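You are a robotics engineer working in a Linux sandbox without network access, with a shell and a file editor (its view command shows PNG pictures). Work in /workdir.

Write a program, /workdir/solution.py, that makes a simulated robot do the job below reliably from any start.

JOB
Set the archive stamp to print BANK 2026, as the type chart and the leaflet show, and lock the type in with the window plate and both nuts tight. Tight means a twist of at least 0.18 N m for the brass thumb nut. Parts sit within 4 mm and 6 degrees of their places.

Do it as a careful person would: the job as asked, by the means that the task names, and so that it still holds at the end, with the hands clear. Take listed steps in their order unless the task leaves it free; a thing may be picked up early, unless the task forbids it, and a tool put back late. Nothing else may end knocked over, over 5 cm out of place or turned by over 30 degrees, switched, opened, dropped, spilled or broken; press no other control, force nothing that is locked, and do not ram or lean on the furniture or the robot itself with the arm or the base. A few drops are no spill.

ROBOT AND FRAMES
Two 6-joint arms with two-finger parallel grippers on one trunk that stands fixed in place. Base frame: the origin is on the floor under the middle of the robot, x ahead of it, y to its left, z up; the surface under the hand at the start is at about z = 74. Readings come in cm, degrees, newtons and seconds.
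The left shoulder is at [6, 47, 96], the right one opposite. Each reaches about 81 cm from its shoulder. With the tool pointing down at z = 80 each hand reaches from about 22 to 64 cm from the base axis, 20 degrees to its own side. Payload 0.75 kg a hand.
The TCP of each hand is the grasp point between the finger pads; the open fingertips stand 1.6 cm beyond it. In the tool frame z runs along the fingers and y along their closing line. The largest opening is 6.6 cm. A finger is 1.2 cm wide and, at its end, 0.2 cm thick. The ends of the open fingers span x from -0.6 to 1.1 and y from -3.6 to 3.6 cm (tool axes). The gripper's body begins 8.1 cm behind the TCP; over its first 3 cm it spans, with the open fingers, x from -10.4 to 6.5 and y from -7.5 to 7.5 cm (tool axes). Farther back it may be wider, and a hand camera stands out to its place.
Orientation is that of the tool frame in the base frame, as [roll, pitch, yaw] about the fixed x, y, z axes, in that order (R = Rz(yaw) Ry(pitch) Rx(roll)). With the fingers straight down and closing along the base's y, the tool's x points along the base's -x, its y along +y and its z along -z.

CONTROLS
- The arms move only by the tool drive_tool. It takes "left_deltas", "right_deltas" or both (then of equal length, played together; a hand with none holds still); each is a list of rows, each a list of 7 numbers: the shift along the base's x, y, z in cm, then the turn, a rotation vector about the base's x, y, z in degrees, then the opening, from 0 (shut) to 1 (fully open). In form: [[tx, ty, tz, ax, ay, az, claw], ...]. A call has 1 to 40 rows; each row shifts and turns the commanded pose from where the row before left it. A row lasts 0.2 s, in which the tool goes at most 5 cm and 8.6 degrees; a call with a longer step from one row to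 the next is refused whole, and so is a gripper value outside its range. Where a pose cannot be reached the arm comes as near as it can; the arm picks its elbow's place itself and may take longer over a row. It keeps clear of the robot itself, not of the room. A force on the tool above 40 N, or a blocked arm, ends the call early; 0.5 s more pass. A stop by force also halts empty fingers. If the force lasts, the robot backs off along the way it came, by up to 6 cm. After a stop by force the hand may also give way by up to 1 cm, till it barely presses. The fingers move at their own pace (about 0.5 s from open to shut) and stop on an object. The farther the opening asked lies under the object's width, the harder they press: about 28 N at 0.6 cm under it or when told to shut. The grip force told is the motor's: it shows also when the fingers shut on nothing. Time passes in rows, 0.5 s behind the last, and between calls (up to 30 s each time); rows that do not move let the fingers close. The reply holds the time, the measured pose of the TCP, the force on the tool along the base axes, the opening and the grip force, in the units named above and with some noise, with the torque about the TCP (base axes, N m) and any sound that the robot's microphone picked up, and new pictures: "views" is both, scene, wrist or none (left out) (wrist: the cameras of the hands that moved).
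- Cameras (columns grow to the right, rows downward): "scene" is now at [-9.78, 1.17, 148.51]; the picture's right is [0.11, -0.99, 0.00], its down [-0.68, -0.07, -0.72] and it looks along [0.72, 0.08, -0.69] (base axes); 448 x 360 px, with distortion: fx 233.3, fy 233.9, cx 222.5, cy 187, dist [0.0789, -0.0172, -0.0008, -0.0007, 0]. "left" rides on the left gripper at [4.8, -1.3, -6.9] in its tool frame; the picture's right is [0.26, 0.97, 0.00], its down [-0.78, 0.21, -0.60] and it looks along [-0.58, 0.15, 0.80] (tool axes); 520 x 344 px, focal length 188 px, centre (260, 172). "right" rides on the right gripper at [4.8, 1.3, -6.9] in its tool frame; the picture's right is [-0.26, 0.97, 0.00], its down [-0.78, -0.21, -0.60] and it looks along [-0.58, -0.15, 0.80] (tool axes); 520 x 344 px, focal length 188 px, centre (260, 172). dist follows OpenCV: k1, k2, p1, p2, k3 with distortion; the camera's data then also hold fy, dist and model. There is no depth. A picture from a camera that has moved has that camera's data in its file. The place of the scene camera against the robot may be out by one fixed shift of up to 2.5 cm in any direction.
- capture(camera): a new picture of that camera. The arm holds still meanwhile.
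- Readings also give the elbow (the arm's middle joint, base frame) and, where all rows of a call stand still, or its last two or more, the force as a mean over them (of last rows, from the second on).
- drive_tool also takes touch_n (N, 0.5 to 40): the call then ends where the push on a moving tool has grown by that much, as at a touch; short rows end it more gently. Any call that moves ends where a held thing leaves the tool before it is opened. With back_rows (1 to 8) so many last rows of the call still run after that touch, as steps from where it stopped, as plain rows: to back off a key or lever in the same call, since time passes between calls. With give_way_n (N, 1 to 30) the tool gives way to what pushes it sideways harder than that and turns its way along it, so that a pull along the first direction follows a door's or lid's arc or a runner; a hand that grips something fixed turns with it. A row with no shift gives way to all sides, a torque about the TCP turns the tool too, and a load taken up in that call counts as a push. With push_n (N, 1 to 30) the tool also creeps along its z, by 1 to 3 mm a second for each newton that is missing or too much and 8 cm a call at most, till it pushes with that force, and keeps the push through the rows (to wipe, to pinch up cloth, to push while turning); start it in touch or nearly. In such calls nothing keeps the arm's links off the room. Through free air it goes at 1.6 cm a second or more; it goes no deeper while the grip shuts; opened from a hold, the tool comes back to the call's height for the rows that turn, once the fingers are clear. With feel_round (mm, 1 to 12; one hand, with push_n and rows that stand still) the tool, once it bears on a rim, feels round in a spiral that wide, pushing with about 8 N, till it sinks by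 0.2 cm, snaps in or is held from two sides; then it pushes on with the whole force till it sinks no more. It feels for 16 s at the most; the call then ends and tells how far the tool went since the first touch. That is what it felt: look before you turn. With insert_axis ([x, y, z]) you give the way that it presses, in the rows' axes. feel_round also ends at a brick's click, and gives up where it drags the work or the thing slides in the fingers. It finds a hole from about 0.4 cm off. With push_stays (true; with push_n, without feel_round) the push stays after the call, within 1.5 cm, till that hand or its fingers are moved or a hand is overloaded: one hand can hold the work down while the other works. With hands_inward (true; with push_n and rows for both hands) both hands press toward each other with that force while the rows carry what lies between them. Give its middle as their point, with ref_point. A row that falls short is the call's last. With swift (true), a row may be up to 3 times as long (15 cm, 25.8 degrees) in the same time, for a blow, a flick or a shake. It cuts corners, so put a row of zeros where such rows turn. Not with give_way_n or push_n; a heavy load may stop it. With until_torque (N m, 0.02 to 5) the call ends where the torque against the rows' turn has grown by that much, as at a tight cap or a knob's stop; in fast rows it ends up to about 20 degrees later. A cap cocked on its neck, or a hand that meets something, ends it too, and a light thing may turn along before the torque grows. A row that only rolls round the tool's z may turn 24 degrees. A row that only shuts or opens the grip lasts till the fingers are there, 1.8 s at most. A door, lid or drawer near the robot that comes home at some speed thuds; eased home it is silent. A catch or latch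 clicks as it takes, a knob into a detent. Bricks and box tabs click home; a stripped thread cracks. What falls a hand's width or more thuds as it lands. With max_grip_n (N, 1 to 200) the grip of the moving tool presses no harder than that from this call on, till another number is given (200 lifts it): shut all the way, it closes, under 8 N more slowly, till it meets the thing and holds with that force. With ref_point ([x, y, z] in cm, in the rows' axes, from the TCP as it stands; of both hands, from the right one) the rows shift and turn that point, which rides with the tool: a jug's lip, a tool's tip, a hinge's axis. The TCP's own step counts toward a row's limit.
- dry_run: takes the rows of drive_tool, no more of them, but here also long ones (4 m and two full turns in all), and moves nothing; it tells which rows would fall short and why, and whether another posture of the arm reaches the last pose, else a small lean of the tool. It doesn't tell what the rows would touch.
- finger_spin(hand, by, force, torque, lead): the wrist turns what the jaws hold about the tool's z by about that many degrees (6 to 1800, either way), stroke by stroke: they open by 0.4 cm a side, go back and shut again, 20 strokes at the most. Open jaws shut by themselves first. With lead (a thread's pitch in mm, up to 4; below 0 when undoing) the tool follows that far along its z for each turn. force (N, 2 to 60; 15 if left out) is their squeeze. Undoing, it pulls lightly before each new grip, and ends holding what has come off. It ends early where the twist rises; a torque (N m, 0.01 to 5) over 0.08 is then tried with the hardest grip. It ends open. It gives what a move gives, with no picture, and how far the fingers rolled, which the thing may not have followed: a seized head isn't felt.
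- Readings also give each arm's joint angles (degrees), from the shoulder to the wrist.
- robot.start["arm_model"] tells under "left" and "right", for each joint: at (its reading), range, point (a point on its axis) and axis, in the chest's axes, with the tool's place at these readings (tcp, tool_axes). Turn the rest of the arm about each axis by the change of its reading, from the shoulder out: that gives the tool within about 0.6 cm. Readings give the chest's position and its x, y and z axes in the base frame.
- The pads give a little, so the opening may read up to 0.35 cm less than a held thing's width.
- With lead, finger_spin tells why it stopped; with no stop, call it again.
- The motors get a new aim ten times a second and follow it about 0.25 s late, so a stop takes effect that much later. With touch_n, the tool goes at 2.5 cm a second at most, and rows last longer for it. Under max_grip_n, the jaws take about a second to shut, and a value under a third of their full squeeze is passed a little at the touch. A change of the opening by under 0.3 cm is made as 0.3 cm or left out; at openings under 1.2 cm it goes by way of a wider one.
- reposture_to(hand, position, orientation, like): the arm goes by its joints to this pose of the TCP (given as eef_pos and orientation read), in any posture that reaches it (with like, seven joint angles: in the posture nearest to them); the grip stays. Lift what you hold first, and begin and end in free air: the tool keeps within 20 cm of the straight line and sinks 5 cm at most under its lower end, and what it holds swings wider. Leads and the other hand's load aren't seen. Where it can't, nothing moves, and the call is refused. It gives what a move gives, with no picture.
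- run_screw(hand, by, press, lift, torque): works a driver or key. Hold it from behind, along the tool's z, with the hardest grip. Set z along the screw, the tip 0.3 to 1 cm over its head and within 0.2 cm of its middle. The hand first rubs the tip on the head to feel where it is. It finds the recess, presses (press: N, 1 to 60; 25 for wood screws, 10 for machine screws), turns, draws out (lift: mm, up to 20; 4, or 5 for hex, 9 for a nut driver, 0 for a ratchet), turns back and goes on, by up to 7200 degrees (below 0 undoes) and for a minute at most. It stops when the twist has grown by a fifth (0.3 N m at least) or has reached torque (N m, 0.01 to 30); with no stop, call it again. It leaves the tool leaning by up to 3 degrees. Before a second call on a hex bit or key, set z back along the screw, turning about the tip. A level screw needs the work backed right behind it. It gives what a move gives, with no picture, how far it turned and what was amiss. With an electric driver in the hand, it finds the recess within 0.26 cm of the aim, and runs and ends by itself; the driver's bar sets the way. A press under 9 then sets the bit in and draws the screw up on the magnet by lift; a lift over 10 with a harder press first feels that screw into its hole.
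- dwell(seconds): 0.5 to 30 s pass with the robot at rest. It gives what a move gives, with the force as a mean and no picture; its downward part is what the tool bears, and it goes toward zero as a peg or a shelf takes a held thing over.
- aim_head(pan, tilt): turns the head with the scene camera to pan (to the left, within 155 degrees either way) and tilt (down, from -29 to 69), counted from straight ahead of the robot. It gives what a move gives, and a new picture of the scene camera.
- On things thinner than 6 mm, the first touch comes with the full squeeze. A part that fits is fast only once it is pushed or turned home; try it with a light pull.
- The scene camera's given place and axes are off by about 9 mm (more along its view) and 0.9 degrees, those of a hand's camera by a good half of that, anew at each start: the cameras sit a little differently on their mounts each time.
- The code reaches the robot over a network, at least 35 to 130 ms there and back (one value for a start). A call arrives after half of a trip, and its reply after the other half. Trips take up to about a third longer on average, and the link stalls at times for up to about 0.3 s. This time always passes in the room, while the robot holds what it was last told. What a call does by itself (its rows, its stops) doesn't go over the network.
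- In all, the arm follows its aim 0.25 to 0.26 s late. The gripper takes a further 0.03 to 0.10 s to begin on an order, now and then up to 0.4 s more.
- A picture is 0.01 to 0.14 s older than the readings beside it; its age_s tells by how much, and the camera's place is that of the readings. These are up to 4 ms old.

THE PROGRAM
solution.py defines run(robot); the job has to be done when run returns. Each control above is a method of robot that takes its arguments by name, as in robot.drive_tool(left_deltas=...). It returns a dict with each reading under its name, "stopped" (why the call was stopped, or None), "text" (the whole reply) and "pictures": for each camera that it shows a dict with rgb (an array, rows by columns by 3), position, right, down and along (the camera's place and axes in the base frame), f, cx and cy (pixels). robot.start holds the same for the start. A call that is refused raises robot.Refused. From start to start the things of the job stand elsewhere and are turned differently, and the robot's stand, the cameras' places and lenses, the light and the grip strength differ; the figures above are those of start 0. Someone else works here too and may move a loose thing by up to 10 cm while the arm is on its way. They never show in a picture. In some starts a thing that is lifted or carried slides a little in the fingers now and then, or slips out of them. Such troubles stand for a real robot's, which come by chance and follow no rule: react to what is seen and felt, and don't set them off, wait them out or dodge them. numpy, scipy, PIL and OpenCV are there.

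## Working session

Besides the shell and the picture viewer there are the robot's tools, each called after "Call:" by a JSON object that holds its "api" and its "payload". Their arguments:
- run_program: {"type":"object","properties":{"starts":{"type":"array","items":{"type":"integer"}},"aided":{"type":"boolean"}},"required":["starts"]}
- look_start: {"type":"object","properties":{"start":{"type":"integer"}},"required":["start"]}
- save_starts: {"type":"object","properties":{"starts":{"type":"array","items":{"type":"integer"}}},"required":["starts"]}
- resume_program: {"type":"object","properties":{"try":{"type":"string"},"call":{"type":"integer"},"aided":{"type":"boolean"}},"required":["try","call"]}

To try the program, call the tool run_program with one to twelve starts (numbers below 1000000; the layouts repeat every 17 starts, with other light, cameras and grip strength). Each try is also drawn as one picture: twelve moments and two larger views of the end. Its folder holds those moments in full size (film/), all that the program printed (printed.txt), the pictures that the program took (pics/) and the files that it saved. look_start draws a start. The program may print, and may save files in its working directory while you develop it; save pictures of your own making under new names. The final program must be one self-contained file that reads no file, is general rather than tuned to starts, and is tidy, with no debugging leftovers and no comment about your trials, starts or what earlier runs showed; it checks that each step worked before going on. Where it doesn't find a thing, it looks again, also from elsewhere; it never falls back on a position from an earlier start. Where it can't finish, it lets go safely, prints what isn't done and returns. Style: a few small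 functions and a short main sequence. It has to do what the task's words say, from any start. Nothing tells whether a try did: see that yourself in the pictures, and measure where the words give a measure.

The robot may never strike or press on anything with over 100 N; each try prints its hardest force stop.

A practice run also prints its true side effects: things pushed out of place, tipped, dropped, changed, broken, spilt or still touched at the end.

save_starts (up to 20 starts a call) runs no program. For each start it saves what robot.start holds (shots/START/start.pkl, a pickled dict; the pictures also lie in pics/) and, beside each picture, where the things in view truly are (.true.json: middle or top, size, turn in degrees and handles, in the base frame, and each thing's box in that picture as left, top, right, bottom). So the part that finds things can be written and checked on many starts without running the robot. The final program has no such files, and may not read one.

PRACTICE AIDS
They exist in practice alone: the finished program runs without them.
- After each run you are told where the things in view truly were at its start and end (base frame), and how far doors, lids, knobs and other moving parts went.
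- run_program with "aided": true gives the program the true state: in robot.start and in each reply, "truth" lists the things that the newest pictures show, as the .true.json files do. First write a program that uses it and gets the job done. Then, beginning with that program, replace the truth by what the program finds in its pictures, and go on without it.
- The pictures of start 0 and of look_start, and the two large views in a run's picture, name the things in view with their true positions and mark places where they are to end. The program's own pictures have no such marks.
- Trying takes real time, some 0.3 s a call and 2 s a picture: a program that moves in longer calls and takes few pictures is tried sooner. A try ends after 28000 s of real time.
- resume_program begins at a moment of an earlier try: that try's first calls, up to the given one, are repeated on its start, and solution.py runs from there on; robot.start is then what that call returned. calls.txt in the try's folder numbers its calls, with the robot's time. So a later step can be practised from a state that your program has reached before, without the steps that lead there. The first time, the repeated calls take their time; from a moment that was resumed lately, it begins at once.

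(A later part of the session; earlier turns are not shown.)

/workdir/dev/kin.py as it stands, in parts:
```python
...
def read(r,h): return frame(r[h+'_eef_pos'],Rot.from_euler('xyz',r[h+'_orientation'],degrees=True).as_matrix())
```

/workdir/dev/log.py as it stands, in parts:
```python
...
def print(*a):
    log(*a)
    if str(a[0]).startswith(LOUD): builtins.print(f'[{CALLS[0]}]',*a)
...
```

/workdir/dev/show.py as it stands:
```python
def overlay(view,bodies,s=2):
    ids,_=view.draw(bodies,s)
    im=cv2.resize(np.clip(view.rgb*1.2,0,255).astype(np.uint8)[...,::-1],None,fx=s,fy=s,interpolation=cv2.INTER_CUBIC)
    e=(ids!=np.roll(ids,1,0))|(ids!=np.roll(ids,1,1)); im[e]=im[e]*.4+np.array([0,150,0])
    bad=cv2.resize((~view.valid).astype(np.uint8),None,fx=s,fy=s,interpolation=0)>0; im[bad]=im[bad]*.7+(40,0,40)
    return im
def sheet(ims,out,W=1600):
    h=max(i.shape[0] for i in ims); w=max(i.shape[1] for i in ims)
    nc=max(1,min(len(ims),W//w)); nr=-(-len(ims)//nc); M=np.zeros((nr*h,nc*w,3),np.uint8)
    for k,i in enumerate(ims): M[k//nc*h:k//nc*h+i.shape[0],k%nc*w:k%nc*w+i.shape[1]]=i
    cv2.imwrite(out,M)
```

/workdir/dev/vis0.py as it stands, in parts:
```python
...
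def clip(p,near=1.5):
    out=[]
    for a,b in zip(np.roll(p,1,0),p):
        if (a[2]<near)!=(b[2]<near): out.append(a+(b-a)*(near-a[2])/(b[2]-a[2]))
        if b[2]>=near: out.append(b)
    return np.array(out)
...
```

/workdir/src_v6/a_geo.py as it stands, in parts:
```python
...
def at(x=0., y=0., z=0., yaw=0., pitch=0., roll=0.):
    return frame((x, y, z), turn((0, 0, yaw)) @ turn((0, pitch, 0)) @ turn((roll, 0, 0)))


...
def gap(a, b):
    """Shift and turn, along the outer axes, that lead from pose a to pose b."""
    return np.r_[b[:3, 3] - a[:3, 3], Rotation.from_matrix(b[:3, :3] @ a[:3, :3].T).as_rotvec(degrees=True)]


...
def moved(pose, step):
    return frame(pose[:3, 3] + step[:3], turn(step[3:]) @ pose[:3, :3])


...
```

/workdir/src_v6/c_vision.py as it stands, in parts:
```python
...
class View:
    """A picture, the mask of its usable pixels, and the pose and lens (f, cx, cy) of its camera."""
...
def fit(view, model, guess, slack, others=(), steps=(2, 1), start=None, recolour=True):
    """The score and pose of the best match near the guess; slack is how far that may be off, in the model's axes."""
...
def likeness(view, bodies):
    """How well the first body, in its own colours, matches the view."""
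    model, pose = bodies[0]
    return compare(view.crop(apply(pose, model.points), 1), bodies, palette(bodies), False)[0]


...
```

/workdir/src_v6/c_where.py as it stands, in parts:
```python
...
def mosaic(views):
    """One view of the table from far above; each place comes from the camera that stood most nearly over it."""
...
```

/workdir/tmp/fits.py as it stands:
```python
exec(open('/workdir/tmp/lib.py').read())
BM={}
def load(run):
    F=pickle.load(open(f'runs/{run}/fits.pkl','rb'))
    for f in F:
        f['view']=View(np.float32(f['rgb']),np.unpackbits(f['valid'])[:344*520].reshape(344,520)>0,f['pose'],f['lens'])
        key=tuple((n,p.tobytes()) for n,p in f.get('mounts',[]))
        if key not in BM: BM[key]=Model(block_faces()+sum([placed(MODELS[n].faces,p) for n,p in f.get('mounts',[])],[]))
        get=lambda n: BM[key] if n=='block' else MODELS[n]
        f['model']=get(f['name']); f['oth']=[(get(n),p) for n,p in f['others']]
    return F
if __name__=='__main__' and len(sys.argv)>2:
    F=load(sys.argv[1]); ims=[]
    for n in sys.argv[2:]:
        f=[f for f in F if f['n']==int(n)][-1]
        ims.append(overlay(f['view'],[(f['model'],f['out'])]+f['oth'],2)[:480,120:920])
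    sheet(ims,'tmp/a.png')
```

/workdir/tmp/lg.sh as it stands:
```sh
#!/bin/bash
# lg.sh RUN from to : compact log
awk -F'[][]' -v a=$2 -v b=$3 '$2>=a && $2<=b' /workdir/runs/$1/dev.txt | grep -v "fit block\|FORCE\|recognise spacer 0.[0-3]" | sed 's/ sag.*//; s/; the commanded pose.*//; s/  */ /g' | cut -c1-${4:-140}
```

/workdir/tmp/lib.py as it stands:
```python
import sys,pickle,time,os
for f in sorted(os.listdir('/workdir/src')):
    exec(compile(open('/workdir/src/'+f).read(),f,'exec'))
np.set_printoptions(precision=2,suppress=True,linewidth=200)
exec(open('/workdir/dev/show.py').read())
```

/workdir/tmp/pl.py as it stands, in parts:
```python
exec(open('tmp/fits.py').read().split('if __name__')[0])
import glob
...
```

```bash
cd /workdir && echo 116; tmp/lg.sh 063_start116 303 316 150; tmp/lg.sh 063_start116 358 410 150 | grep -v " to \[\|recognise"; grep "plate:" runs/063_start116/dev.txt | cut -c1-250; echo 117;  grep "plate:" runs/063_start117/dev.txt | cut -c1-250; tmp/lg.sh 063_start117 346 352 150
```

```text
116
[304] grip 3.48 3.48
[305] l to [44.45 15.66 83.89] off [0.08 0.01 0.03 -0.09 0.11 -0.21] w 3.48
[306] error l [-0.68 -0.70 -0.74 2.68 -1.77 -0.72]
[306] fit 6 0.92 [-0.02 -0.05 0.01 -0.45 0.85 0.24]
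[306] fit 6 0.92 [-0.04 0.15 -0.17 1.18 0.79 -0.05]
[306] fit 6 0.28 [0.14 0.28 0.36 1.17 -1.85 2.79]
[306] fit 6 0.52 [0.06 0.26 0.32 0.49 -1.29 -0.02]
[306] fit 6 0.41 [-0.13 0.13 0.23 -0.27 5.39 3.46]
[306] fit 6 0.23 [-0.11 0.26 0.26 2.33 0.54 1.09]
[306] fit 6 0.30 [0.15 -0.18 -0.31 -1.23 4.78 3.42]
[306] fit 6 0.39 [-0.06 0.01 0.13 0.45 2.81 3.36]
[306] fit 6 0.41 [-0.11 0.19 0.03 -0.02 6.98 0.87]
[306] fit 6 0.92 [-0.02 -0.04 -0.66 -0.53 0.66 0.26]
[306] fit 6 0.42 [0.03 -0.07 -0.11 -2.14 1.65 1.25]
[306] fit 6 0.33 [-0.06 0.25 0.06 4.30 2.31 1.83]
[306] SET 6 0.98 [-0.02 -0.05 0.01 -0.45 0.85 0.24]
[306] CHECKPOINT 9
[307] l to [59.58 37.05 84.10] off [0.08 0.11 -0.11 0.03 -0.02 0.25] w 6.16
[308] find_plate [-0.30 0.11 -0.10 0.46 -0.26 -0.66]
[308] fit plate 0.80 [-0.06 0.04 -0.39 -1.37 -1.46 -0.08]
[308] error l [-0.48 -0.94 -0.31 4.20 -0.47 -0.75]
[309] l to [59.27 37.25 80.10] off [0.20 -0.20 0.08 0.24 0.08 -0.23] w 6.16
[310] find_plate [0.02 0.03 0.00 0.28 -0.25 0.39]
[310] fit plate 0.76 [0.06 -0.04 0.26 1.37 -5.70 0.08]
[310] error l [-0.01 -0.89 -0.67 3.43 5.33 -1.03]
[311] l to [59.33 37.23 76.60] off [-0.17 0.14 0.27 -0.11 -0.04 0.24] w 6.16
[312] l to [59.33 37.23 76.60] off [-0.08 0.11 -0.04 -0.06 -0.02 -0.26] w 6.16
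[313] grip 0 1.04
[313] Trouble: the fingers missed plate.
[314] grip 2.44 2.44
[315] l to [59.38 37.34 80.49] off [0.19 -0.06 -0.13 -0.10 0.01 0.01] w 2.44
[316] grip 5.279999999999999 5.28
[358] Trouble: plate was not found.
[359] grip 3.84 3.84
[360] grip 6.6 6.56
[404] find_plate [-0.27 0.11 2.28 2.04 -0.12 -2.86]
[404] fit plate 0.49 [0.06 0.07 1.27 4.54 0.73 -0.18]
[404] error l [-0.05 -0.30 -2.12 -1.16 5.03 -1.21]
[406] find_plate [-0.03 -0.13 0.93 0.68 1.74 0.39]
[406] fit plate 0.33 [-0.02 -0.02 0.79 1.55 6.12 -0.03]
[406] Trouble: plate is no longer where it was.
[407] grip 6.6 6.6
[409] grip 6.6 6.56
[46] plate:0.57 N:0.79 2:0.84 5:0.80 B:0.78 spacer:0.78 spacer:0.52 0:0.79 A:0.87 nut:0.92 6:0.84 K:0.85 X:0.84 nut:0.92 2:0.84
117
[46] plate:0.55 2:0.85 B:0.80 5:0.81 N:0.81 0:0.84 spacer:0.76 nut:0.90 6:0.84 A:0.83 X:0.77 nut:0.93 2:0.85 K:0.81
[346] l to [44.55 16.58 79.58] off [0.15 0.39 0.32 0.47 -0.49 -0.39] w 2.07
[346] type [0.00 -0.50 -0.10 0.00] [0.17 -0.09 0.22]
[347] l to [44.55 16.78 79.18] off [0.20 0.15 0.70 0.46 -0.48 -0.19] w 2.07
[347] above 0.20
[349] grip 3.4699999999999998 3.49
[350] l to [44.70 17.01 83.90] off [-0.01 -0.01 -0.09 0.00 -0.10 -0.10] w 3.49
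[351] error l [-0.31 0.36 -0.52 -0.48 -2.70 -0.33]
[351] fit 6 0.93 [-0.03 0.08 0.14 0.82 0.94 0.45]
[351] fit 6 0.93 [-0.18 0.24 0.00 2.42 1.29 0.77]
[351] fit 6 0.29 [0.02 0.26 0.08 0.85 -0.19 0.79]
[351] fit 6 0.50 [0.05 0.27 0.18 0.75 -0.27 0.33]
[351] fit 6 0.88 [-0.28 0.21 0.10 1.21 12.14 1.36]
[351] fit 6 0.25 [0.01 0.25 0.03 0.57 -0.09 0.69]
[351] fit 6 0.32 [-0.05 -0.00 0.00 -1.28 7.24 2.31]
[351] fit 6 0.31 [-0.05 0.22 0.02 2.17 0.38 2.99]
[351] fit 6 0.38 [-0.11 0.14 0.08 -0.29 5.10 0.61]
[351] fit 6 0.92 [-0.03 0.17 -0.44 1.54 0.55 1.15]
[351] fit 6 0.31 [0.13 -0.01 -0.08 0.02 2.97 2.30]
[351] fit 6 0.28 [-0.03 0.20 -0.08 2.43 2.03 2.36]
[351] SET 6 0.99 [-0.03 0.08 0.14 0.83 0.93 0.45]
[351] CHECKPOINT 9
[351] Trouble: plate is out of reach.
[352] grip 4.890000000000001 4.88
```

```bash
cd /workdir && tmp/lg.sh 063_start121 296 350 150 | grep -v " l to \[.*w 4.5"
```

```text
[296] l to [58.19 32.04 76.60] off [0.16 -0.11 0.12 -0.32 -0.30 0.38] w 6.19
[297] grip 0 4.51
[300] error l [0.33 0.17 -0.50 -1.22 2.33 0.28]
[300] fit plate 0.82 [-0.04 -0.39 -0.07 0.64 -0.10 -0.84]
[303] error l [0.35 0.14 -0.46 -1.21 2.53 0.44]
[303] fit plate 0.82 [-0.00 -0.40 0.03 -0.31 -0.22 -0.03]
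[304] plate [0.35 0.30 1.38 9.00 -1.50] [0.44 0.33 1.54 -1.21 9.10 0.15]
[305] plate [0.30 -0.55 1.32 9.00 -1.50] [0.50 -0.41 1.55 -1.22 8.90 0.46]
[306] plate [0.30 -0.31 1.32 9.00] [0.46 -0.39 1.48 -0.02 8.89 0.30]
[307] plate [-0.50 -0.31 1.32 9.00] [-0.20 -0.22 1.44 0.08 8.59 0.40]
[308] plate [-0.35 -0.21 1.07] [-0.23 -0.25 1.46 -0.38 -0.11 0.20]
[309] plate [-0.10 -0.11 0.77] [-0.15 -0.31 1.46 -0.40 -0.42 -0.19]
[310] plate [0.00 0.30 2.68] [0.09 0.18 2.89 -0.30 -0.42 -0.20]
[311] plate [0.35 0.30 2.48 9.00 -1.50] [0.23 0.32 2.33 -1.01 9.00 0.16]
[312] plate [0.35 0.30 1.38 9.00 -1.50] [0.37 0.18 1.65 -1.31 8.90 0.05]
[313] plate [0.30 -0.55 1.42 9.00 -1.50] [0.41 -0.39 1.57 -1.31 8.90 0.15]
[314] plate [0.30 -0.28 1.42 9.00] [0.40 -0.38 1.50 -0.11 9.09 0.29]
[315] plate [-0.75 -0.28 1.42 9.00] [-0.39 -0.20 1.54 0.18 8.69 0.41]
[316] plate [-0.52 -0.18 1.17] [-0.38 -0.25 1.45 -0.18 -0.21 0.20]
[317] plate [-0.10 -0.08 0.87] [-0.17 -0.33 1.42 -0.30 -0.42 -0.10]
[318] plate [-0.10 0.17 1.22] [-0.18 -0.32 1.42 -0.50 -0.32 -0.19]
[319] plate [-0.05 0.17 0.87] [-0.16 -0.31 1.41 -0.70 -0.21 -0.18]
[321] wiggled [-0.15 -0.01 1.31]
[322] plate [-0.10 0.17 1.22] [-0.15 -0.01 1.32 -0.41 0.08 -0.40]
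[323] plate [-0.05 0.17 0.87] [-0.12 -0.01 1.32 -0.40 -0.02 -0.20]
[325] wiggled [-0.12 0.08 1.24]
[326] plate [-0.10 -0.08 1.22] [-0.14 -0.00 1.25 0.02 0.29 0.18]
[327] plate [-0.05 -0.08 0.87] [-0.09 -0.18 1.25 -0.09 0.18 -0.11]
[329] wiggled [-0.02 -0.42 1.23]
[330] plate [-0.10 0.42 1.22] [-0.04 0.23 1.28 -0.00 -0.22 -0.31]
[331] plate [-0.05 0.42 0.87] [-0.05 0.24 1.21 -0.19 -0.02 -0.11]
[333] wiggled [-0.06 0.28 1.14]
[334] plate [-0.10 0.17 1.22] [-0.05 0.31 1.16 -0.19 0.08 -0.11]
[335] plate [-0.05 0.17 0.87] [-0.03 0.30 1.11 -0.10 0.08 -0.21]
[337] wiggled [-0.02 0.08 1.08]
[338] plate [-0.10 -0.33 1.22] [-0.10 -0.15 1.10 0.12 0.29 0.18]
[339] plate [-0.05 -0.33 0.87] [-0.06 -0.20 1.10 0.02 0.19 0.18]
[341] wiggled [-0.02 -0.56 1.02]
[342] plate [-0.10 0.42 1.22] [0.01 0.28 1.41 -0.20 -0.22 -0.30]
[343] plate [-0.05 0.42 0.87] [-0.01 0.33 1.20 -0.38 -0.11 0.20]
[345] wiggled [-0.02 0.49 0.95]
[346] plate [-0.10 -0.08 1.22] [-0.08 0.15 1.02 0.22 0.38 0.07]
[347] plate [-0.05 -0.08 0.87] [-0.06 0.08 0.97 0.11 0.28 -0.02]
[349] wiggled [-0.03 -0.21 0.98]
[349] Trouble: the plate does not go down over the studs.
```

```bash
cd /workdir && cat > tmp/fo.py <<'EOF'
exec(open('tmp/fits.py').read().split('if __name__')[0])
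# RUN:n,n -> overlay of the last non-block fit, half size
ims=[]
for a in sys.argv[1:]:
    run,ns=a.split(':'); F=load(run)
    for n in ns.split(','):
        fs=[f for f in F if f['n']==int(n)]; b=[f for f in fs if f['name']!='block'][-1]; v=b['view']
        o=overlay(v,[(b['model'],b['out'])]+b['oth'],2)[:600,250:783].copy(); cv2.putText(o,f'{run[4:]}:{n} {b["score"]:.2f}',(4,16),0,.55,(0,255,255),1)
        ims.append(o)
sheet(ims,'tmp/a.png')
EOF
python tmp/fo.py 063_start116:308,310 063_start121:293,295,300,303; tmp/lg.sh 063_start121 291 296
```

```text
[291] l to [57.75 32.05 84.10] off [-0.07 0.00 -0.12 0.22 0.03 -0.34] w 6.19
[292] find_plate [0.17 -0.02 -0.06 1.68 0.61 -2.98]
[292] fit plate 0.82 [0.03 0.00 -0.19 1.56 -0.19 -0.10]
[292] error l [0.47 0.44 -0.35 -2.36 2.37 0.65]
[293] l to [58.07 32.07 80.10] off [-0.05 0.07 0.12 0.06 -0.02 0.18] w 6.19
[294] find_plate [0.08 0.01 -0.00 -0.02 0.54 -0.26]
[294] fit plate 0.83 [0.03 -0.04 0.02 -0.22 0.36 0.08]
[294] error l [0.44 0.42 -0.36 -2.13 2.02 0.64]
[295] l to [58.19 32.04 76.60] off [-0.39 0.02 -0.40 0.01 1.01 -0.03] w 6.19
[296] l to [58.19 32.04 76.60] off [0.16 -0.11 0.12 -0.32 -0.30 0.38] w 6.19Traceback (most recent call last):
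  File "/workdir/tmp/fo.py", line 7, in <module>
    fs=[f for f in F if f['n']==int(n)]; b=[f for f in fs if f['name']!='block'][-1]; v=b['view']
                                           ~~~~~~~~~~~~~~~~~~~~~~~~~~~~~~~~~~~~~^^^^
IndexError: list index out of range
```

View /workdir/tmp/a.png

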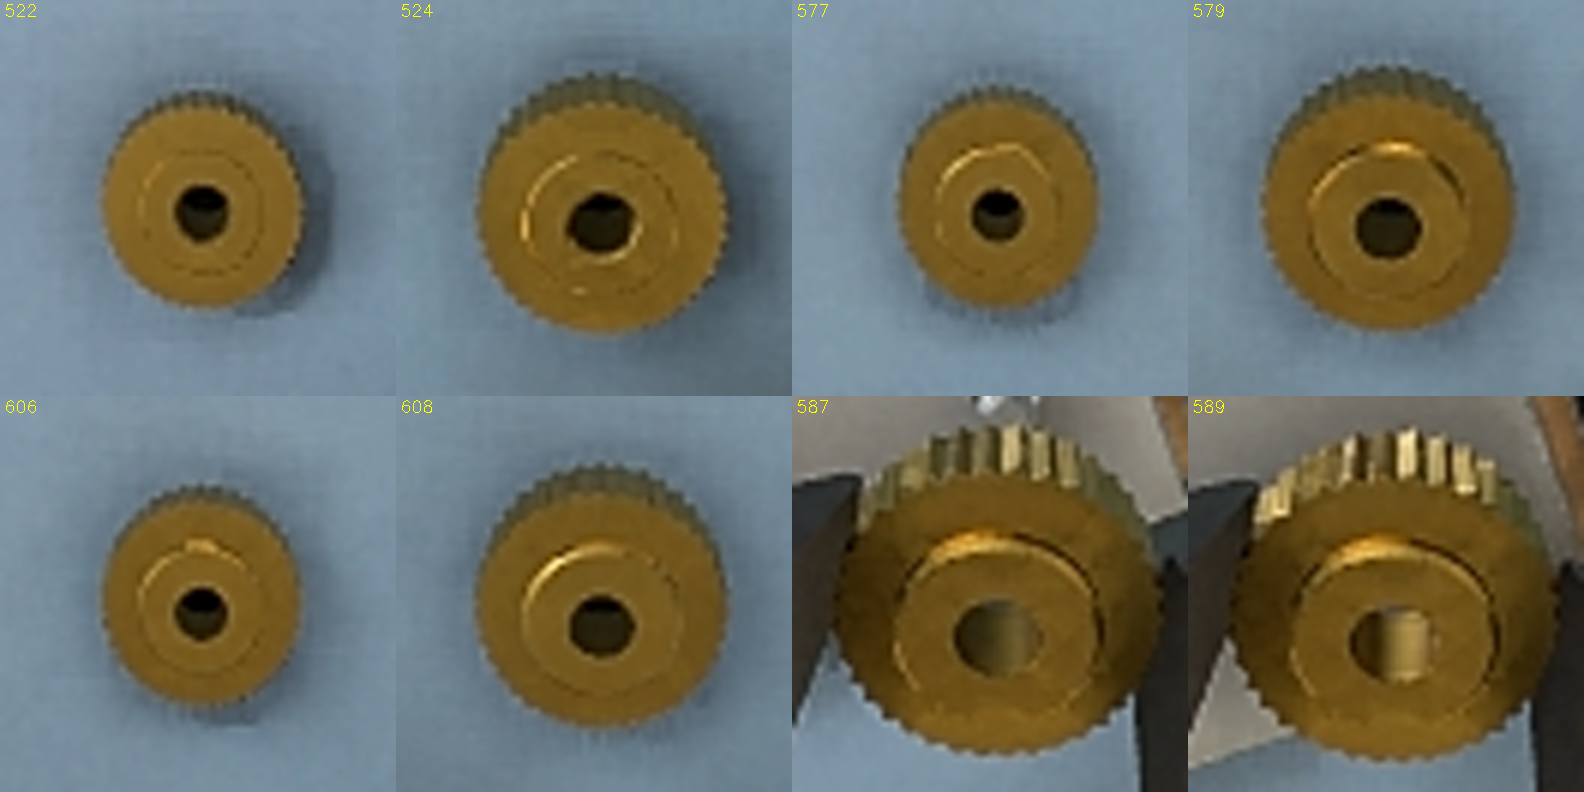

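```bash
cd /workdir && python tmp/fo.py 063_start116:308,310 063_start121:292,294,300,303
```

```text
(no output)
```

View /workdir/tmp/a.png

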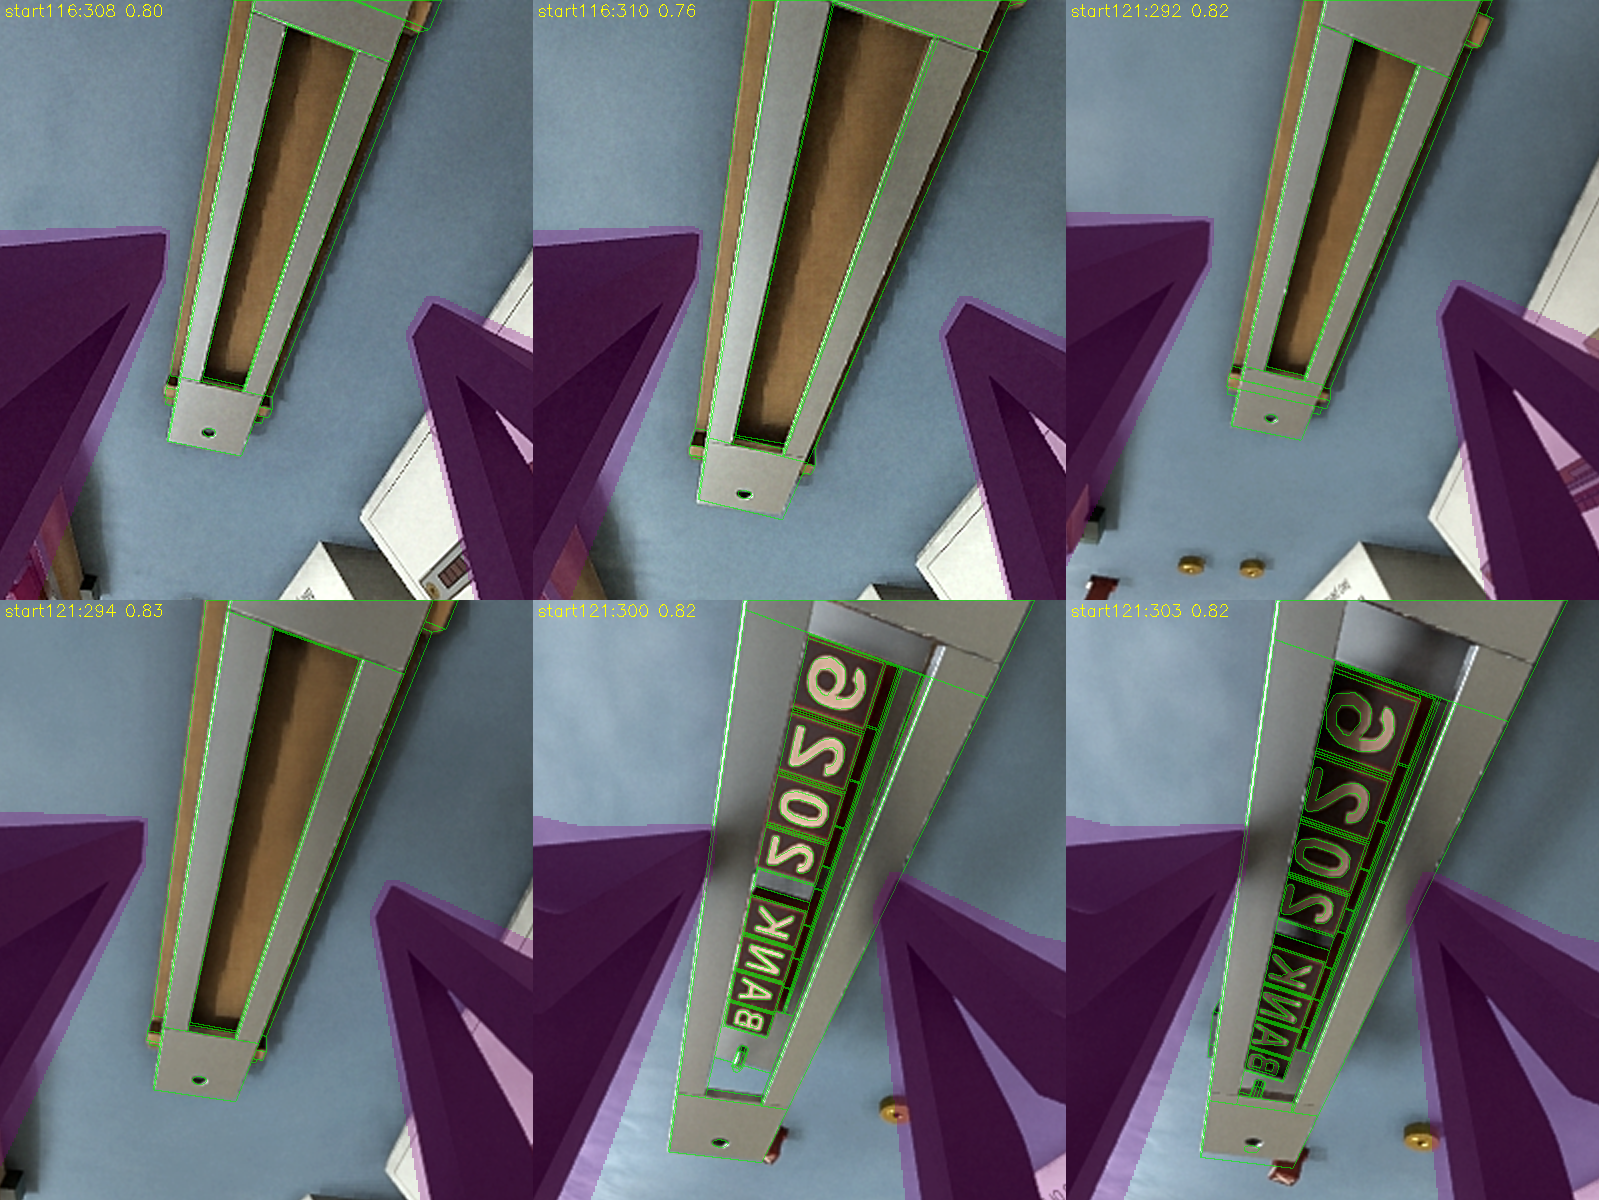

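```bash
cd /workdir && tmp/lg.sh 063_start114 246 266 150 | grep -v "fit [0-9] 0.[1-6]"; echo ...; tmp/lg.sh 063_start114 334 372 150 | grep -v "fit [0-9] 0.[1-6]"; grep "SET\|above" runs/063_start114/dev.txt | sed 's/  */ /g'
```

```text
[246] fit 2 0.92 [-0.05 -0.07 0.03 0.38 0.48 -0.04]
[246] error l [-1.01 -1.19 -0.59 0.26 -3.07 -0.14]
[247] l to [32.72 -0.43 76.90] off [-0.10 -0.00 -0.01 -0.04 0.12 -0.00] w 3.78
[248] grip 0 2.08
[249] l to [32.60 -0.43 80.35] off [-0.03 0.13 -0.49 0.56 0.37 -0.07] w 2.08
[250] l to [44.08 12.95 84.87] off [0.14 -0.04 0.19 -0.28 0.11 0.06] w 2.08
[251] error l [-0.83 -0.24 -0.62 -0.04 -2.52 -0.53]
[251] fit 2 0.79 [-0.01 -0.14 -0.02 0.31 0.09 0.17]
[252] l to [44.08 16.10 81.38] off [0.09 -0.04 0.86 -0.09 -0.54 -0.15] w 2.08
[253] l to [44.08 16.10 81.38] off [0.18 -0.11 0.79 -0.59 -0.84 -0.06] w 2.1
[254] l to [44.08 16.10 81.38] off [0.21 -0.15 0.78 -0.69 -0.84 -0.06] w 2.1
[255] l to [44.08 16.10 81.38] off [0.27 -0.21 0.73 -0.69 -0.84 -0.06] w 2.12
[256] Trouble: the left hand is held back.
[257] l to [44.35 15.86 86.15] off [-0.06 0.06 0.03 -0.09 -0.20 -0.19] w 2.12
[258] grip 4.68 4.68
[259] l to [44.08 13.10 84.88] off [-0.02 0.13 0.02 0.12 -0.14 -0.36] w 2.12
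[260] error l [-0.79 -0.17 -0.58 -0.47 -2.08 -0.54]
[260] fit 2 0.76 [0.02 -0.00 0.01 0.42 0.22 0.16]
[261] l to [44.05 16.12 81.37] off [0.10 -0.01 0.80 0.06 -0.36 0.29] w 2.12
[262] l to [44.05 16.12 81.37] off [0.14 -0.17 0.79 -0.21 -0.57 -0.61] w 2.12
[263] l to [44.05 16.12 81.37] off [0.21 -0.26 0.72 -0.62 -0.77 -0.32] w 2.12
[264] l to [44.05 16.12 81.37] off [0.25 -0.25 0.67 -0.94 -0.96 0.09] w 2.12
[265] Trouble: the left hand is held back.
[266] l to [44.27 15.84 86.08] off [0.06 0.07 -0.01 0.19 -0.10 0.21] w 2.12
...
[334] grip 0 2.08
[335] l to [32.19 0.56 80.31] off [-0.05 0.12 -0.32 0.46 0.18 0.32] w 2.08
[336] l to [44.07 14.32 84.84] off [0.02 -0.10 0.17 -0.42 0.05 0.07] w 2.08
[337] error l [-0.87 -0.16 -0.16 -0.45 -2.36 -0.64]
[337] fit 6 0.78 [-0.01 -0.13 0.02 0.28 0.02 -0.00]
[338] l to [44.09 17.47 81.31] off [0.19 -0.04 1.28 -0.30 -0.72 -0.13] w 2.1
[339] l to [44.09 17.47 81.31] off [0.31 -0.16 1.22 -0.90 -0.92 -0.04] w 2.12
[340] l to [44.09 17.47 81.31] off [0.34 -0.25 1.19 -0.79 -1.32 -0.32] w 2.12
[341] l to [44.09 17.47 81.31] off [0.37 -0.14 0.96 -0.80 -1.22 0.18] w 2.16
[342] Trouble: the left hand is held back.
[343] l to [44.49 17.63 85.60] off [-0.07 -0.03 0.12 0.01 -0.10 -0.30] w 2.1
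[344] grip 5.279999999999999 5.28
[345] l to [44.09 14.47 84.81] off [-0.02 0.04 -0.03 -0.01 -0.02 0.05] w 2.1
[346] error l [-0.88 -0.57 -0.06 0.51 -2.32 -0.69]
[347] l to [44.25 16.78 80.42] off [0.17 -0.02 1.43 -0.09 -0.69 -0.36] w 2.1
[348] l to [44.25 16.78 80.42] off [0.25 -0.07 1.40 -0.49 -0.90 -0.19] w 2.1
[349] l to [44.25 16.78 80.42] off [0.34 -0.13 1.36 -0.79 -1.00 -0.10] w 2.1
[350] l to [44.25 16.78 80.42] off [0.40 -0.20 1.34 -0.98 -1.31 -0.12] w 2.12
[351] Trouble: the left hand is held back.
[352] l to [44.64 16.59 85.77] off [0.03 0.09 -0.05 0.19 -0.10 0.20] w 2.12
[353] grip 6.6 6.58
[354] l to [33.02 0.37 77.37] off [-0.10 0.08 -0.15 0.18 0.30 0.13] w 2.1
[355] fit 6 0.85 [-0.01 -0.16 0.08 -5.59 -0.03 -0.02]
[356] drive_tool STOPPED stopped in row 5 (left hand): the force on the tool passed its limit at 40 N (the readings are from after the stop)
[357] Trouble: stopped in row 5 (left hand): the force on the tool passed its limit at 40 N (the readings are from after the stop)
[358] l to [33.14 0.32 80.76] off [0.03 0.03 -0.68 0.20 0.19 0.14] w 2.08
[359] grip 6.6 6.58
[360] l to [33.03 0.36 77.24] off [-0.05 0.03 -0.06 0.01 -0.26 -0.15] w 2.08
[361] fit 6 0.85 [-0.01 -0.12 -0.07 -2.17 -0.03 -0.04]
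[362] drive_tool STOPPED stopped in row 5 (left hand): the force on the tool passed its limit at 40 N (the readings are from after the stop)
[363] Trouble: stopped in row 5 (left hand): the force on the tool passed its limit at 40 N (the readings are from after the stop)
[364] l to [32.98 0.40 80.77] off [-0.00 0.09 -0.22 0.30 0.09 0.13] w 2.08
[365] grip 6.6 6.58
[366] l to [33.04 0.42 77.28] off [-0.10 -0.11 -0.07 -0.06 -0.00 -0.14] w 2.08
[367] fit 6 0.86 [0.00 -0.06 -0.04 -1.02 -0.01 -0.02]
[368] l to [33.04 0.44 75.31] off [-0.07 -0.11 1.44 -0.28 -0.31 -0.30] w 2.08
[370] grip 3.88 3.88
[371] l to [33.02 -0.63 80.71] off [0.00 -0.02 -0.11 0.00 0.10 -0.08] w 3.88
[372] l to [32.98 0.73 84.40] off [0.03 -0.06 0.16 -0.18 -0.22 -0.19] w 3.88
[64] above 0.17
[68] SET B 0.99 [-0.04 0.15 0.02 0.81 2.09 -0.47]
[101] above 0.17
[105] SET A 0.98 [-0.05 0.19 0.07 0.86 0.71 0.47]
[122] above 0.12
[126] SET N 0.50 [-0.11 -0.01 0.23 -1.12 3.58 -1.99]
[159] above -0.14
[163] SET K 0.98 [-0.03 -0.07 -0.06 0.46 1.69 0.42]
[180] above 0.25
[184] SET spacer 0.75 [-0.14 0.04 0.15 -0.03 3.44 -1.01]
[202] above 0.09
[206] SET 2 0.98 [-0.04 0.43 -0.15 1.20 1.86 -0.34]
[223] above -0.01
[227] SET 0 0.96 [-0.04 0.42 -0.28 0.88 2.07 -0.33]
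[309] above 0.39
[313] SET 2 0.99 [-0.03 0.33 0.03 -0.42 1.50 -0.07]
[388] above 0.22
[392] SET 6 0.99 [0.01 0.17 0.19 0.25 0.79 0.57]
[432] SET plate 0.96 [-0.05 -0.21 -0.06 1.29 0.24 0.55]
```

```bash
cd /workdir && tmp/lg.sh 063_start118 626 638 150; tmp/lg.sh 063_start122 44 47 150 | grep -v " to \["; tmp/lg.sh 063_start121 450 464 150
```

```text
[626] roll 165 {'until_torque': 0.15} -> False 165.0 Tz 0.07 w 2.43 [45.45 -2.21 80.71]
[628] grip 3.83 3.84
[629] grip 3.8 3.84
[630] r to [45.47 -2.23 84.80] off [-0.03 -0.02 -0.20 -0.19 0.06 -0.10] w 3.84
[631] r to [45.36 -2.14 84.10] off [-0.05 0.02 -0.10 0.29 -0.23 -0.03] w 3.84
[632] error r [0.56 -1.81 -0.31 -1.91 1.38 4.74]
[632] fit nut 0.78 [-0.05 -0.07 0.19 0.02 -0.02 0.01]
[632] NUT 4.047099 0.5169339916578792
[633] r to [45.23 -2.29 80.36] off [0.08 -0.01 0.28 0.10 -0.13 -0.06] w 3.84
[635] grip 3.8 3.84
[636] roll -165 {} -> False -164.6 Tz -0.01 w 3.84 [45.44 -2.14 81.28]
[637] fit nut 0.85 [-0.09 -0.27 0.00 -0.13 -0.15 -0.00]
[637] error r [0.65 -1.54 -0.31 -1.91 1.38 4.74]
[637] Trouble: the fingers do not get round the nut.
[638] grip 6.6 6.61
[44] recognise N 0.78 [39.76 46.30 74.32] -21
[44] recognise N 0.80 [39.65 45.46 74.68] -21
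[44] recognise 2 0.82 [46.05 41.50 74.27] -23
[44] recognise 2 0.82 [46.09 40.64 74.49] -23
[44] recognise 5 0.79 [42.95 37.29 73.79] -2
[44] recognise 5 0.82 [42.86 36.47 74.35] -2
[44] recognise A 0.12 [45.74 35.67 73.92] 90
[44] recognise B 0.08 [48.97 35.46 74.08] 163
[44] recognise nut 0.25 [57.29 35.36 74.08] -2
[44] recognise nut 0.17 [57.74 35.11 73.61] -28
[44] recognise 0 0.83 [37.90 27.30 74.10] -23
[44] recognise K 0.06 [36.51 25.26 73.44] -44
[44] recognise spacer 0.70 [53.50 25.64 74.30] -28
[44] recognise spacer 0.51 [50.02 20.76 73.95] 85
[44] recognise spacer 0.41 [69.20 12.23 74.04] -23
[44] recognise spacer 0.41 [48.75 2.55 74.16] -91
[44] recognise 6 0.82 [37.21 -0.99 74.05] -9
[44] recognise 6 0.83 [37.28 -0.77 74.80] -8
[44] recognise nut 0.93 [56.33 -4.96 73.96] 6
[44] recognise nut 0.92 [56.94 -5.51 74.52] -0
[44] recognise K 0.88 [60.87 -9.53 74.34] -40
[44] recognise K 0.80 [61.89 -10.66 73.02] -40
[44] recognise A 0.81 [32.68 -10.49 74.32] -42
[44] recognise A 0.69 [32.52 -11.42 73.23] -41
[44] recognise X 0.76 [49.86 -17.52 73.36] -8
[44] recognise X 0.83 [49.19 -16.53 74.71] -8
[44] recognise 2 0.79 [43.08 -20.29 73.79] -2
[44] recognise 2 0.85 [43.07 -19.99 74.54] -1
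[44] recognise nut 0.94 [63.02 -23.24 73.79] 6
[44] recognise nut 0.91 [63.34 -23.71 74.13] -1
[46] error l [0.76 0.39 -0.28 -1.69 3.26 -0.05]
[46] plate:0.50 N:0.80 2:0.82 5:0.82 0:0.83 spacer:0.70 spacer:0.51 6:0.83 nut:0.93 K:0.88 A:0.81 X:0.83 2:0.85 nut:0.94
[46] CHECKPOINT 0
[46] Trouble: B was not found.
[47] grip 6.6 6.6
[450] l to [45.79 13.30 79.66] off [0.02 0.20 0.19 0.09 -0.08 -0.14] w 4.51
[450] plate [0.30 -0.55 1.37 9.00 -1.50] [0.31 -0.36 1.57 -1.17 8.96 -0.02]
[451] l to [45.78 13.58 79.56] off [-0.01 0.01 0.26 -0.19 -0.36 0.23] w 4.51
[451] plate [0.30 -0.25 1.37 9.00] [0.29 -0.25 1.47 0.02 8.63 0.21]
[452] l to [44.74 13.61 79.56] off [0.32 0.09 0.31 -0.18 -0.66 0.42] w 4.51
[452] plate [-0.75 -0.25 1.37 9.00] [-0.41 -0.15 1.52 0.01 8.34 0.41]
[453] l to [44.88 13.70 79.49] off [0.07 0.10 0.27 -0.26 -0.06 0.23] w 4.51
[453] plate [-0.52 -0.15 1.12] [-0.45 -0.04 1.41 -0.26 -0.06 0.23]
[454] l to [45.31 13.79 79.19] off [-0.07 -0.10 0.55 -0.40 -0.36 -0.37] w 4.51
[454] plate [-0.10 -0.05 0.82] [-0.19 -0.15 1.40 -0.40 -0.36 -0.37]
[455] l to [45.32 14.04 79.54] off [-0.06 -0.27 0.20 -0.19 -0.27 -0.28] w 4.51
[455] plate [-0.10 0.20 1.17] [-0.17 -0.07 1.38 -0.19 -0.27 -0.28]
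[456] l to [45.37 14.04 79.19] off [-0.07 -0.29 0.53 -0.50 -0.46 -0.27] w 4.51
[456] plate [-0.05 0.20 0.82] [-0.13 -0.09 1.38 -0.50 -0.46 -0.27]
[458] wiggled [-0.11 -0.05 1.35]
[459] l to [45.32 14.04 79.54] off [-0.06 -0.18 0.15 -0.37 -0.06 0.03] w 4.51
[459] plate [-0.10 0.20 1.17] [-0.15 0.02 1.35 -0.37 -0.06 0.03]
[460] l to [45.37 14.04 79.19] off [-0.02 -0.21 0.49 -0.49 -0.26 -0.27] w 4.51
[460] plate [-0.05 0.20 0.82] [-0.08 -0.01 1.34 -0.49 -0.26 -0.27]
[462] drive_tool STOPPED stopped in row 16 (left hand): the held thing left the tool
[463] Trouble: stopped in row 16 (left hand): the held thing left the tool
[464] grip 4.3 4.3
```

```bash
cd /workdir && cat > tmp/x.py <<'EOF'
exec(open('tmp/fits.py').read().split('if __name__')[0])
import glob
from multiprocessing import Pool
def job(run):
    F=load(run[5:]); R=[]
    for f in F:
        if f['args'][0]==((4,2,1),) and f['name'] not in ('block','spacer') and f['oth'] and len(f['oth'][0][0].faces)>100:
            v,m,g,sl,oth=f['view'],f['model'],f['guess'],np.array(f['slack']),f['oth']
            free=[i for i in range(3) if sl[i]>.2]; rot=int(np.argmax(sl[3:]))
            steps=[np.zeros(6)]+[s*.6*np.eye(6)[i] for i in free for s in (-1,1)]+[s*10*np.eye(6)[3+rot]*(.3 if f['name']=='plate' else 1) for s in (-1,1)]
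            C=[]
            for k,st in enumerate(steps):
                sc,p=fit(v,m,g,sl,oth,(4,2,1) if k==0 else (2,1),g@moved(at(),st))
                C.append((gap(at(),inv(g)@p),sc,likeness(v,[(m,p),*oth])))
            if 1:
                sc,p=fit(v,m,g,sl,oth,(2,1)); C.append((gap(at(),inv(g)@p),sc,likeness(v,[(m,p),*oth])))
            R.append((run[5:],f['n'],f['name'],C))
    return R
if __name__=='__main__':
    cv2.setNumThreads(1)
    with Pool(2) as P: R=sum(P.map(job,sorted(glob.glob('runs/063*')+glob.glob('runs/062*'))),[])
    pickle.dump(R,open('tmp/ls.pkl','wb'))
EOF
export OMP_NUM_THREADS=1 OPENBLAS_NUM_THREADS=1; time python tmp/x.py; cat > tmp/y.py <<'EOF'
import pickle,numpy as np
np.set_printoptions(formatter={'float':lambda x:('%.2f'%x).replace('0.','.')},linewidth=200)
R=pickle.load(open('tmp/ls.pkl','rb')); print(len(R))
W=np.array([1,1,1,.04,.04,.04])
for run,n,name,C in R:
    a=max(C,key=lambda c:c[2]); b=max(C,key=lambda c:c[1])
    far=lambda c: np.linalg.norm((c[0]-C[0][0])*W)>.2
    if far(a) or far(b): print(run[9:],n,name,'now',C[0][0],'%.2f %.2f'%C[0][1:],*(('| like',a[0],'%.2f %.2f'%a[1:]) if far(a) else ()),*(('| score',b[0],'%.2f %.2f'%b[1:]) if far(b) and b is not a else ('both',) if far(b) else ()))
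EOF
python tmp/y.py | cut -c1-200 | head -50
```

```text
469
106 382 plate now [.00 -.19 -.04 .39 -.13 .03] 0.85 0.70 | like [-.00 .10 .01 -.03 -.04 -.02] 0.84 0.74
108 440 plate now [-.00 -.16 -.03 .31 -.19 -.00] 0.82 0.55 | like [-.00 .07 .00 -.02 -.20 -.00] 0.80 0.58
110 255 2 now [-.00 .19 -.13 -1.14 -.01 -.01] 0.23 -0.24 | like [-.00 .04 .02 .42 -.02 .01] 0.81 0.59 | score [.00 .03 .01 .43 -.02 .02] 0.81 0.59
110 355 plate now [.01 -.18 -.05 .35 -.26 .04] 0.84 0.59 | like [.00 .04 -.00 .01 -.11 .01] 0.85 0.62
119 360 plate now [-.01 .12 -.03 -.13 -.00 -.38] 0.78 0.69 | like [-.01 -.38 -.10 .46 -.11 -.36] 0.78 0.69
121 303 plate now [-.00 -.40 .03 -.30 -.22 -.03] 0.82 0.67 | like [-.01 .49 .08 -.79 .03 -.04] 0.83 0.72
121 353 plate now [.01 -.33 .54 -.95 -.17 .24] 0.82 0.73 | like [.01 .71 .55 -1.21 -.07 .27] 0.81 0.77
121 410 plate now [.01 -.10 .04 -.17 -.08 .04] 0.70 0.40 | like [.04 -.10 .27 -1.03 .37 .13] 0.80 0.58 both
121 438 plate now [-.00 .08 .02 -.13 .00 .04] 0.70 0.52 | like [.02 -.18 .23 -1.76 -.11 .23] 0.71 0.65 both
real	4m5.928s
user	7m14.666s
sys	0m7.129s
```

```bash
cd /workdir && ls runs/063_start116/survey* runs/063_start121/survey* | tr '\n' ' '; cat > tmp/x.py <<'EOF'
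exec(open('tmp/lib.py').read())
import glob
def views(p): return [View(np.float32(a),b,c,d) for a,b,c,d in pickle.load(open(p,'rb'))]
ims=[]
for p in sys.argv[1:]:
    t=mosaic(views(p)); ims.append(cv2.resize(np.uint8(np.clip(t.rgb*1.2,0,255))[::-1,::-1].transpose(1,0,2)[::-1][::-1][70:330,:,::-1].copy(),None,fx=1.8,fy=1.8))
sheet(ims,'tmp/a.png')
EOF
python tmp/x.py runs/063_start116/survey358.pkl runs/063_start121/survey508.pkl runs/063_start122/survey44.pkl
```

```text
runs/063_start116/survey358.pkl runs/063_start116/survey402.pkl runs/063_start116/survey44.pkl runs/063_start116/survey451.pkl runs/063_start116/survey497.pkl runs/063_start116/survey541.pkl runs/063_start116/survey585.pkl runs/063_start116/survey631.pkl runs/063_start121/survey44.pkl runs/063_start121/survey508.pkl runs/063_start121/survey552.pkl runs/063_start121/survey596.pkl runs/063_start121/survey647.pkl 
```

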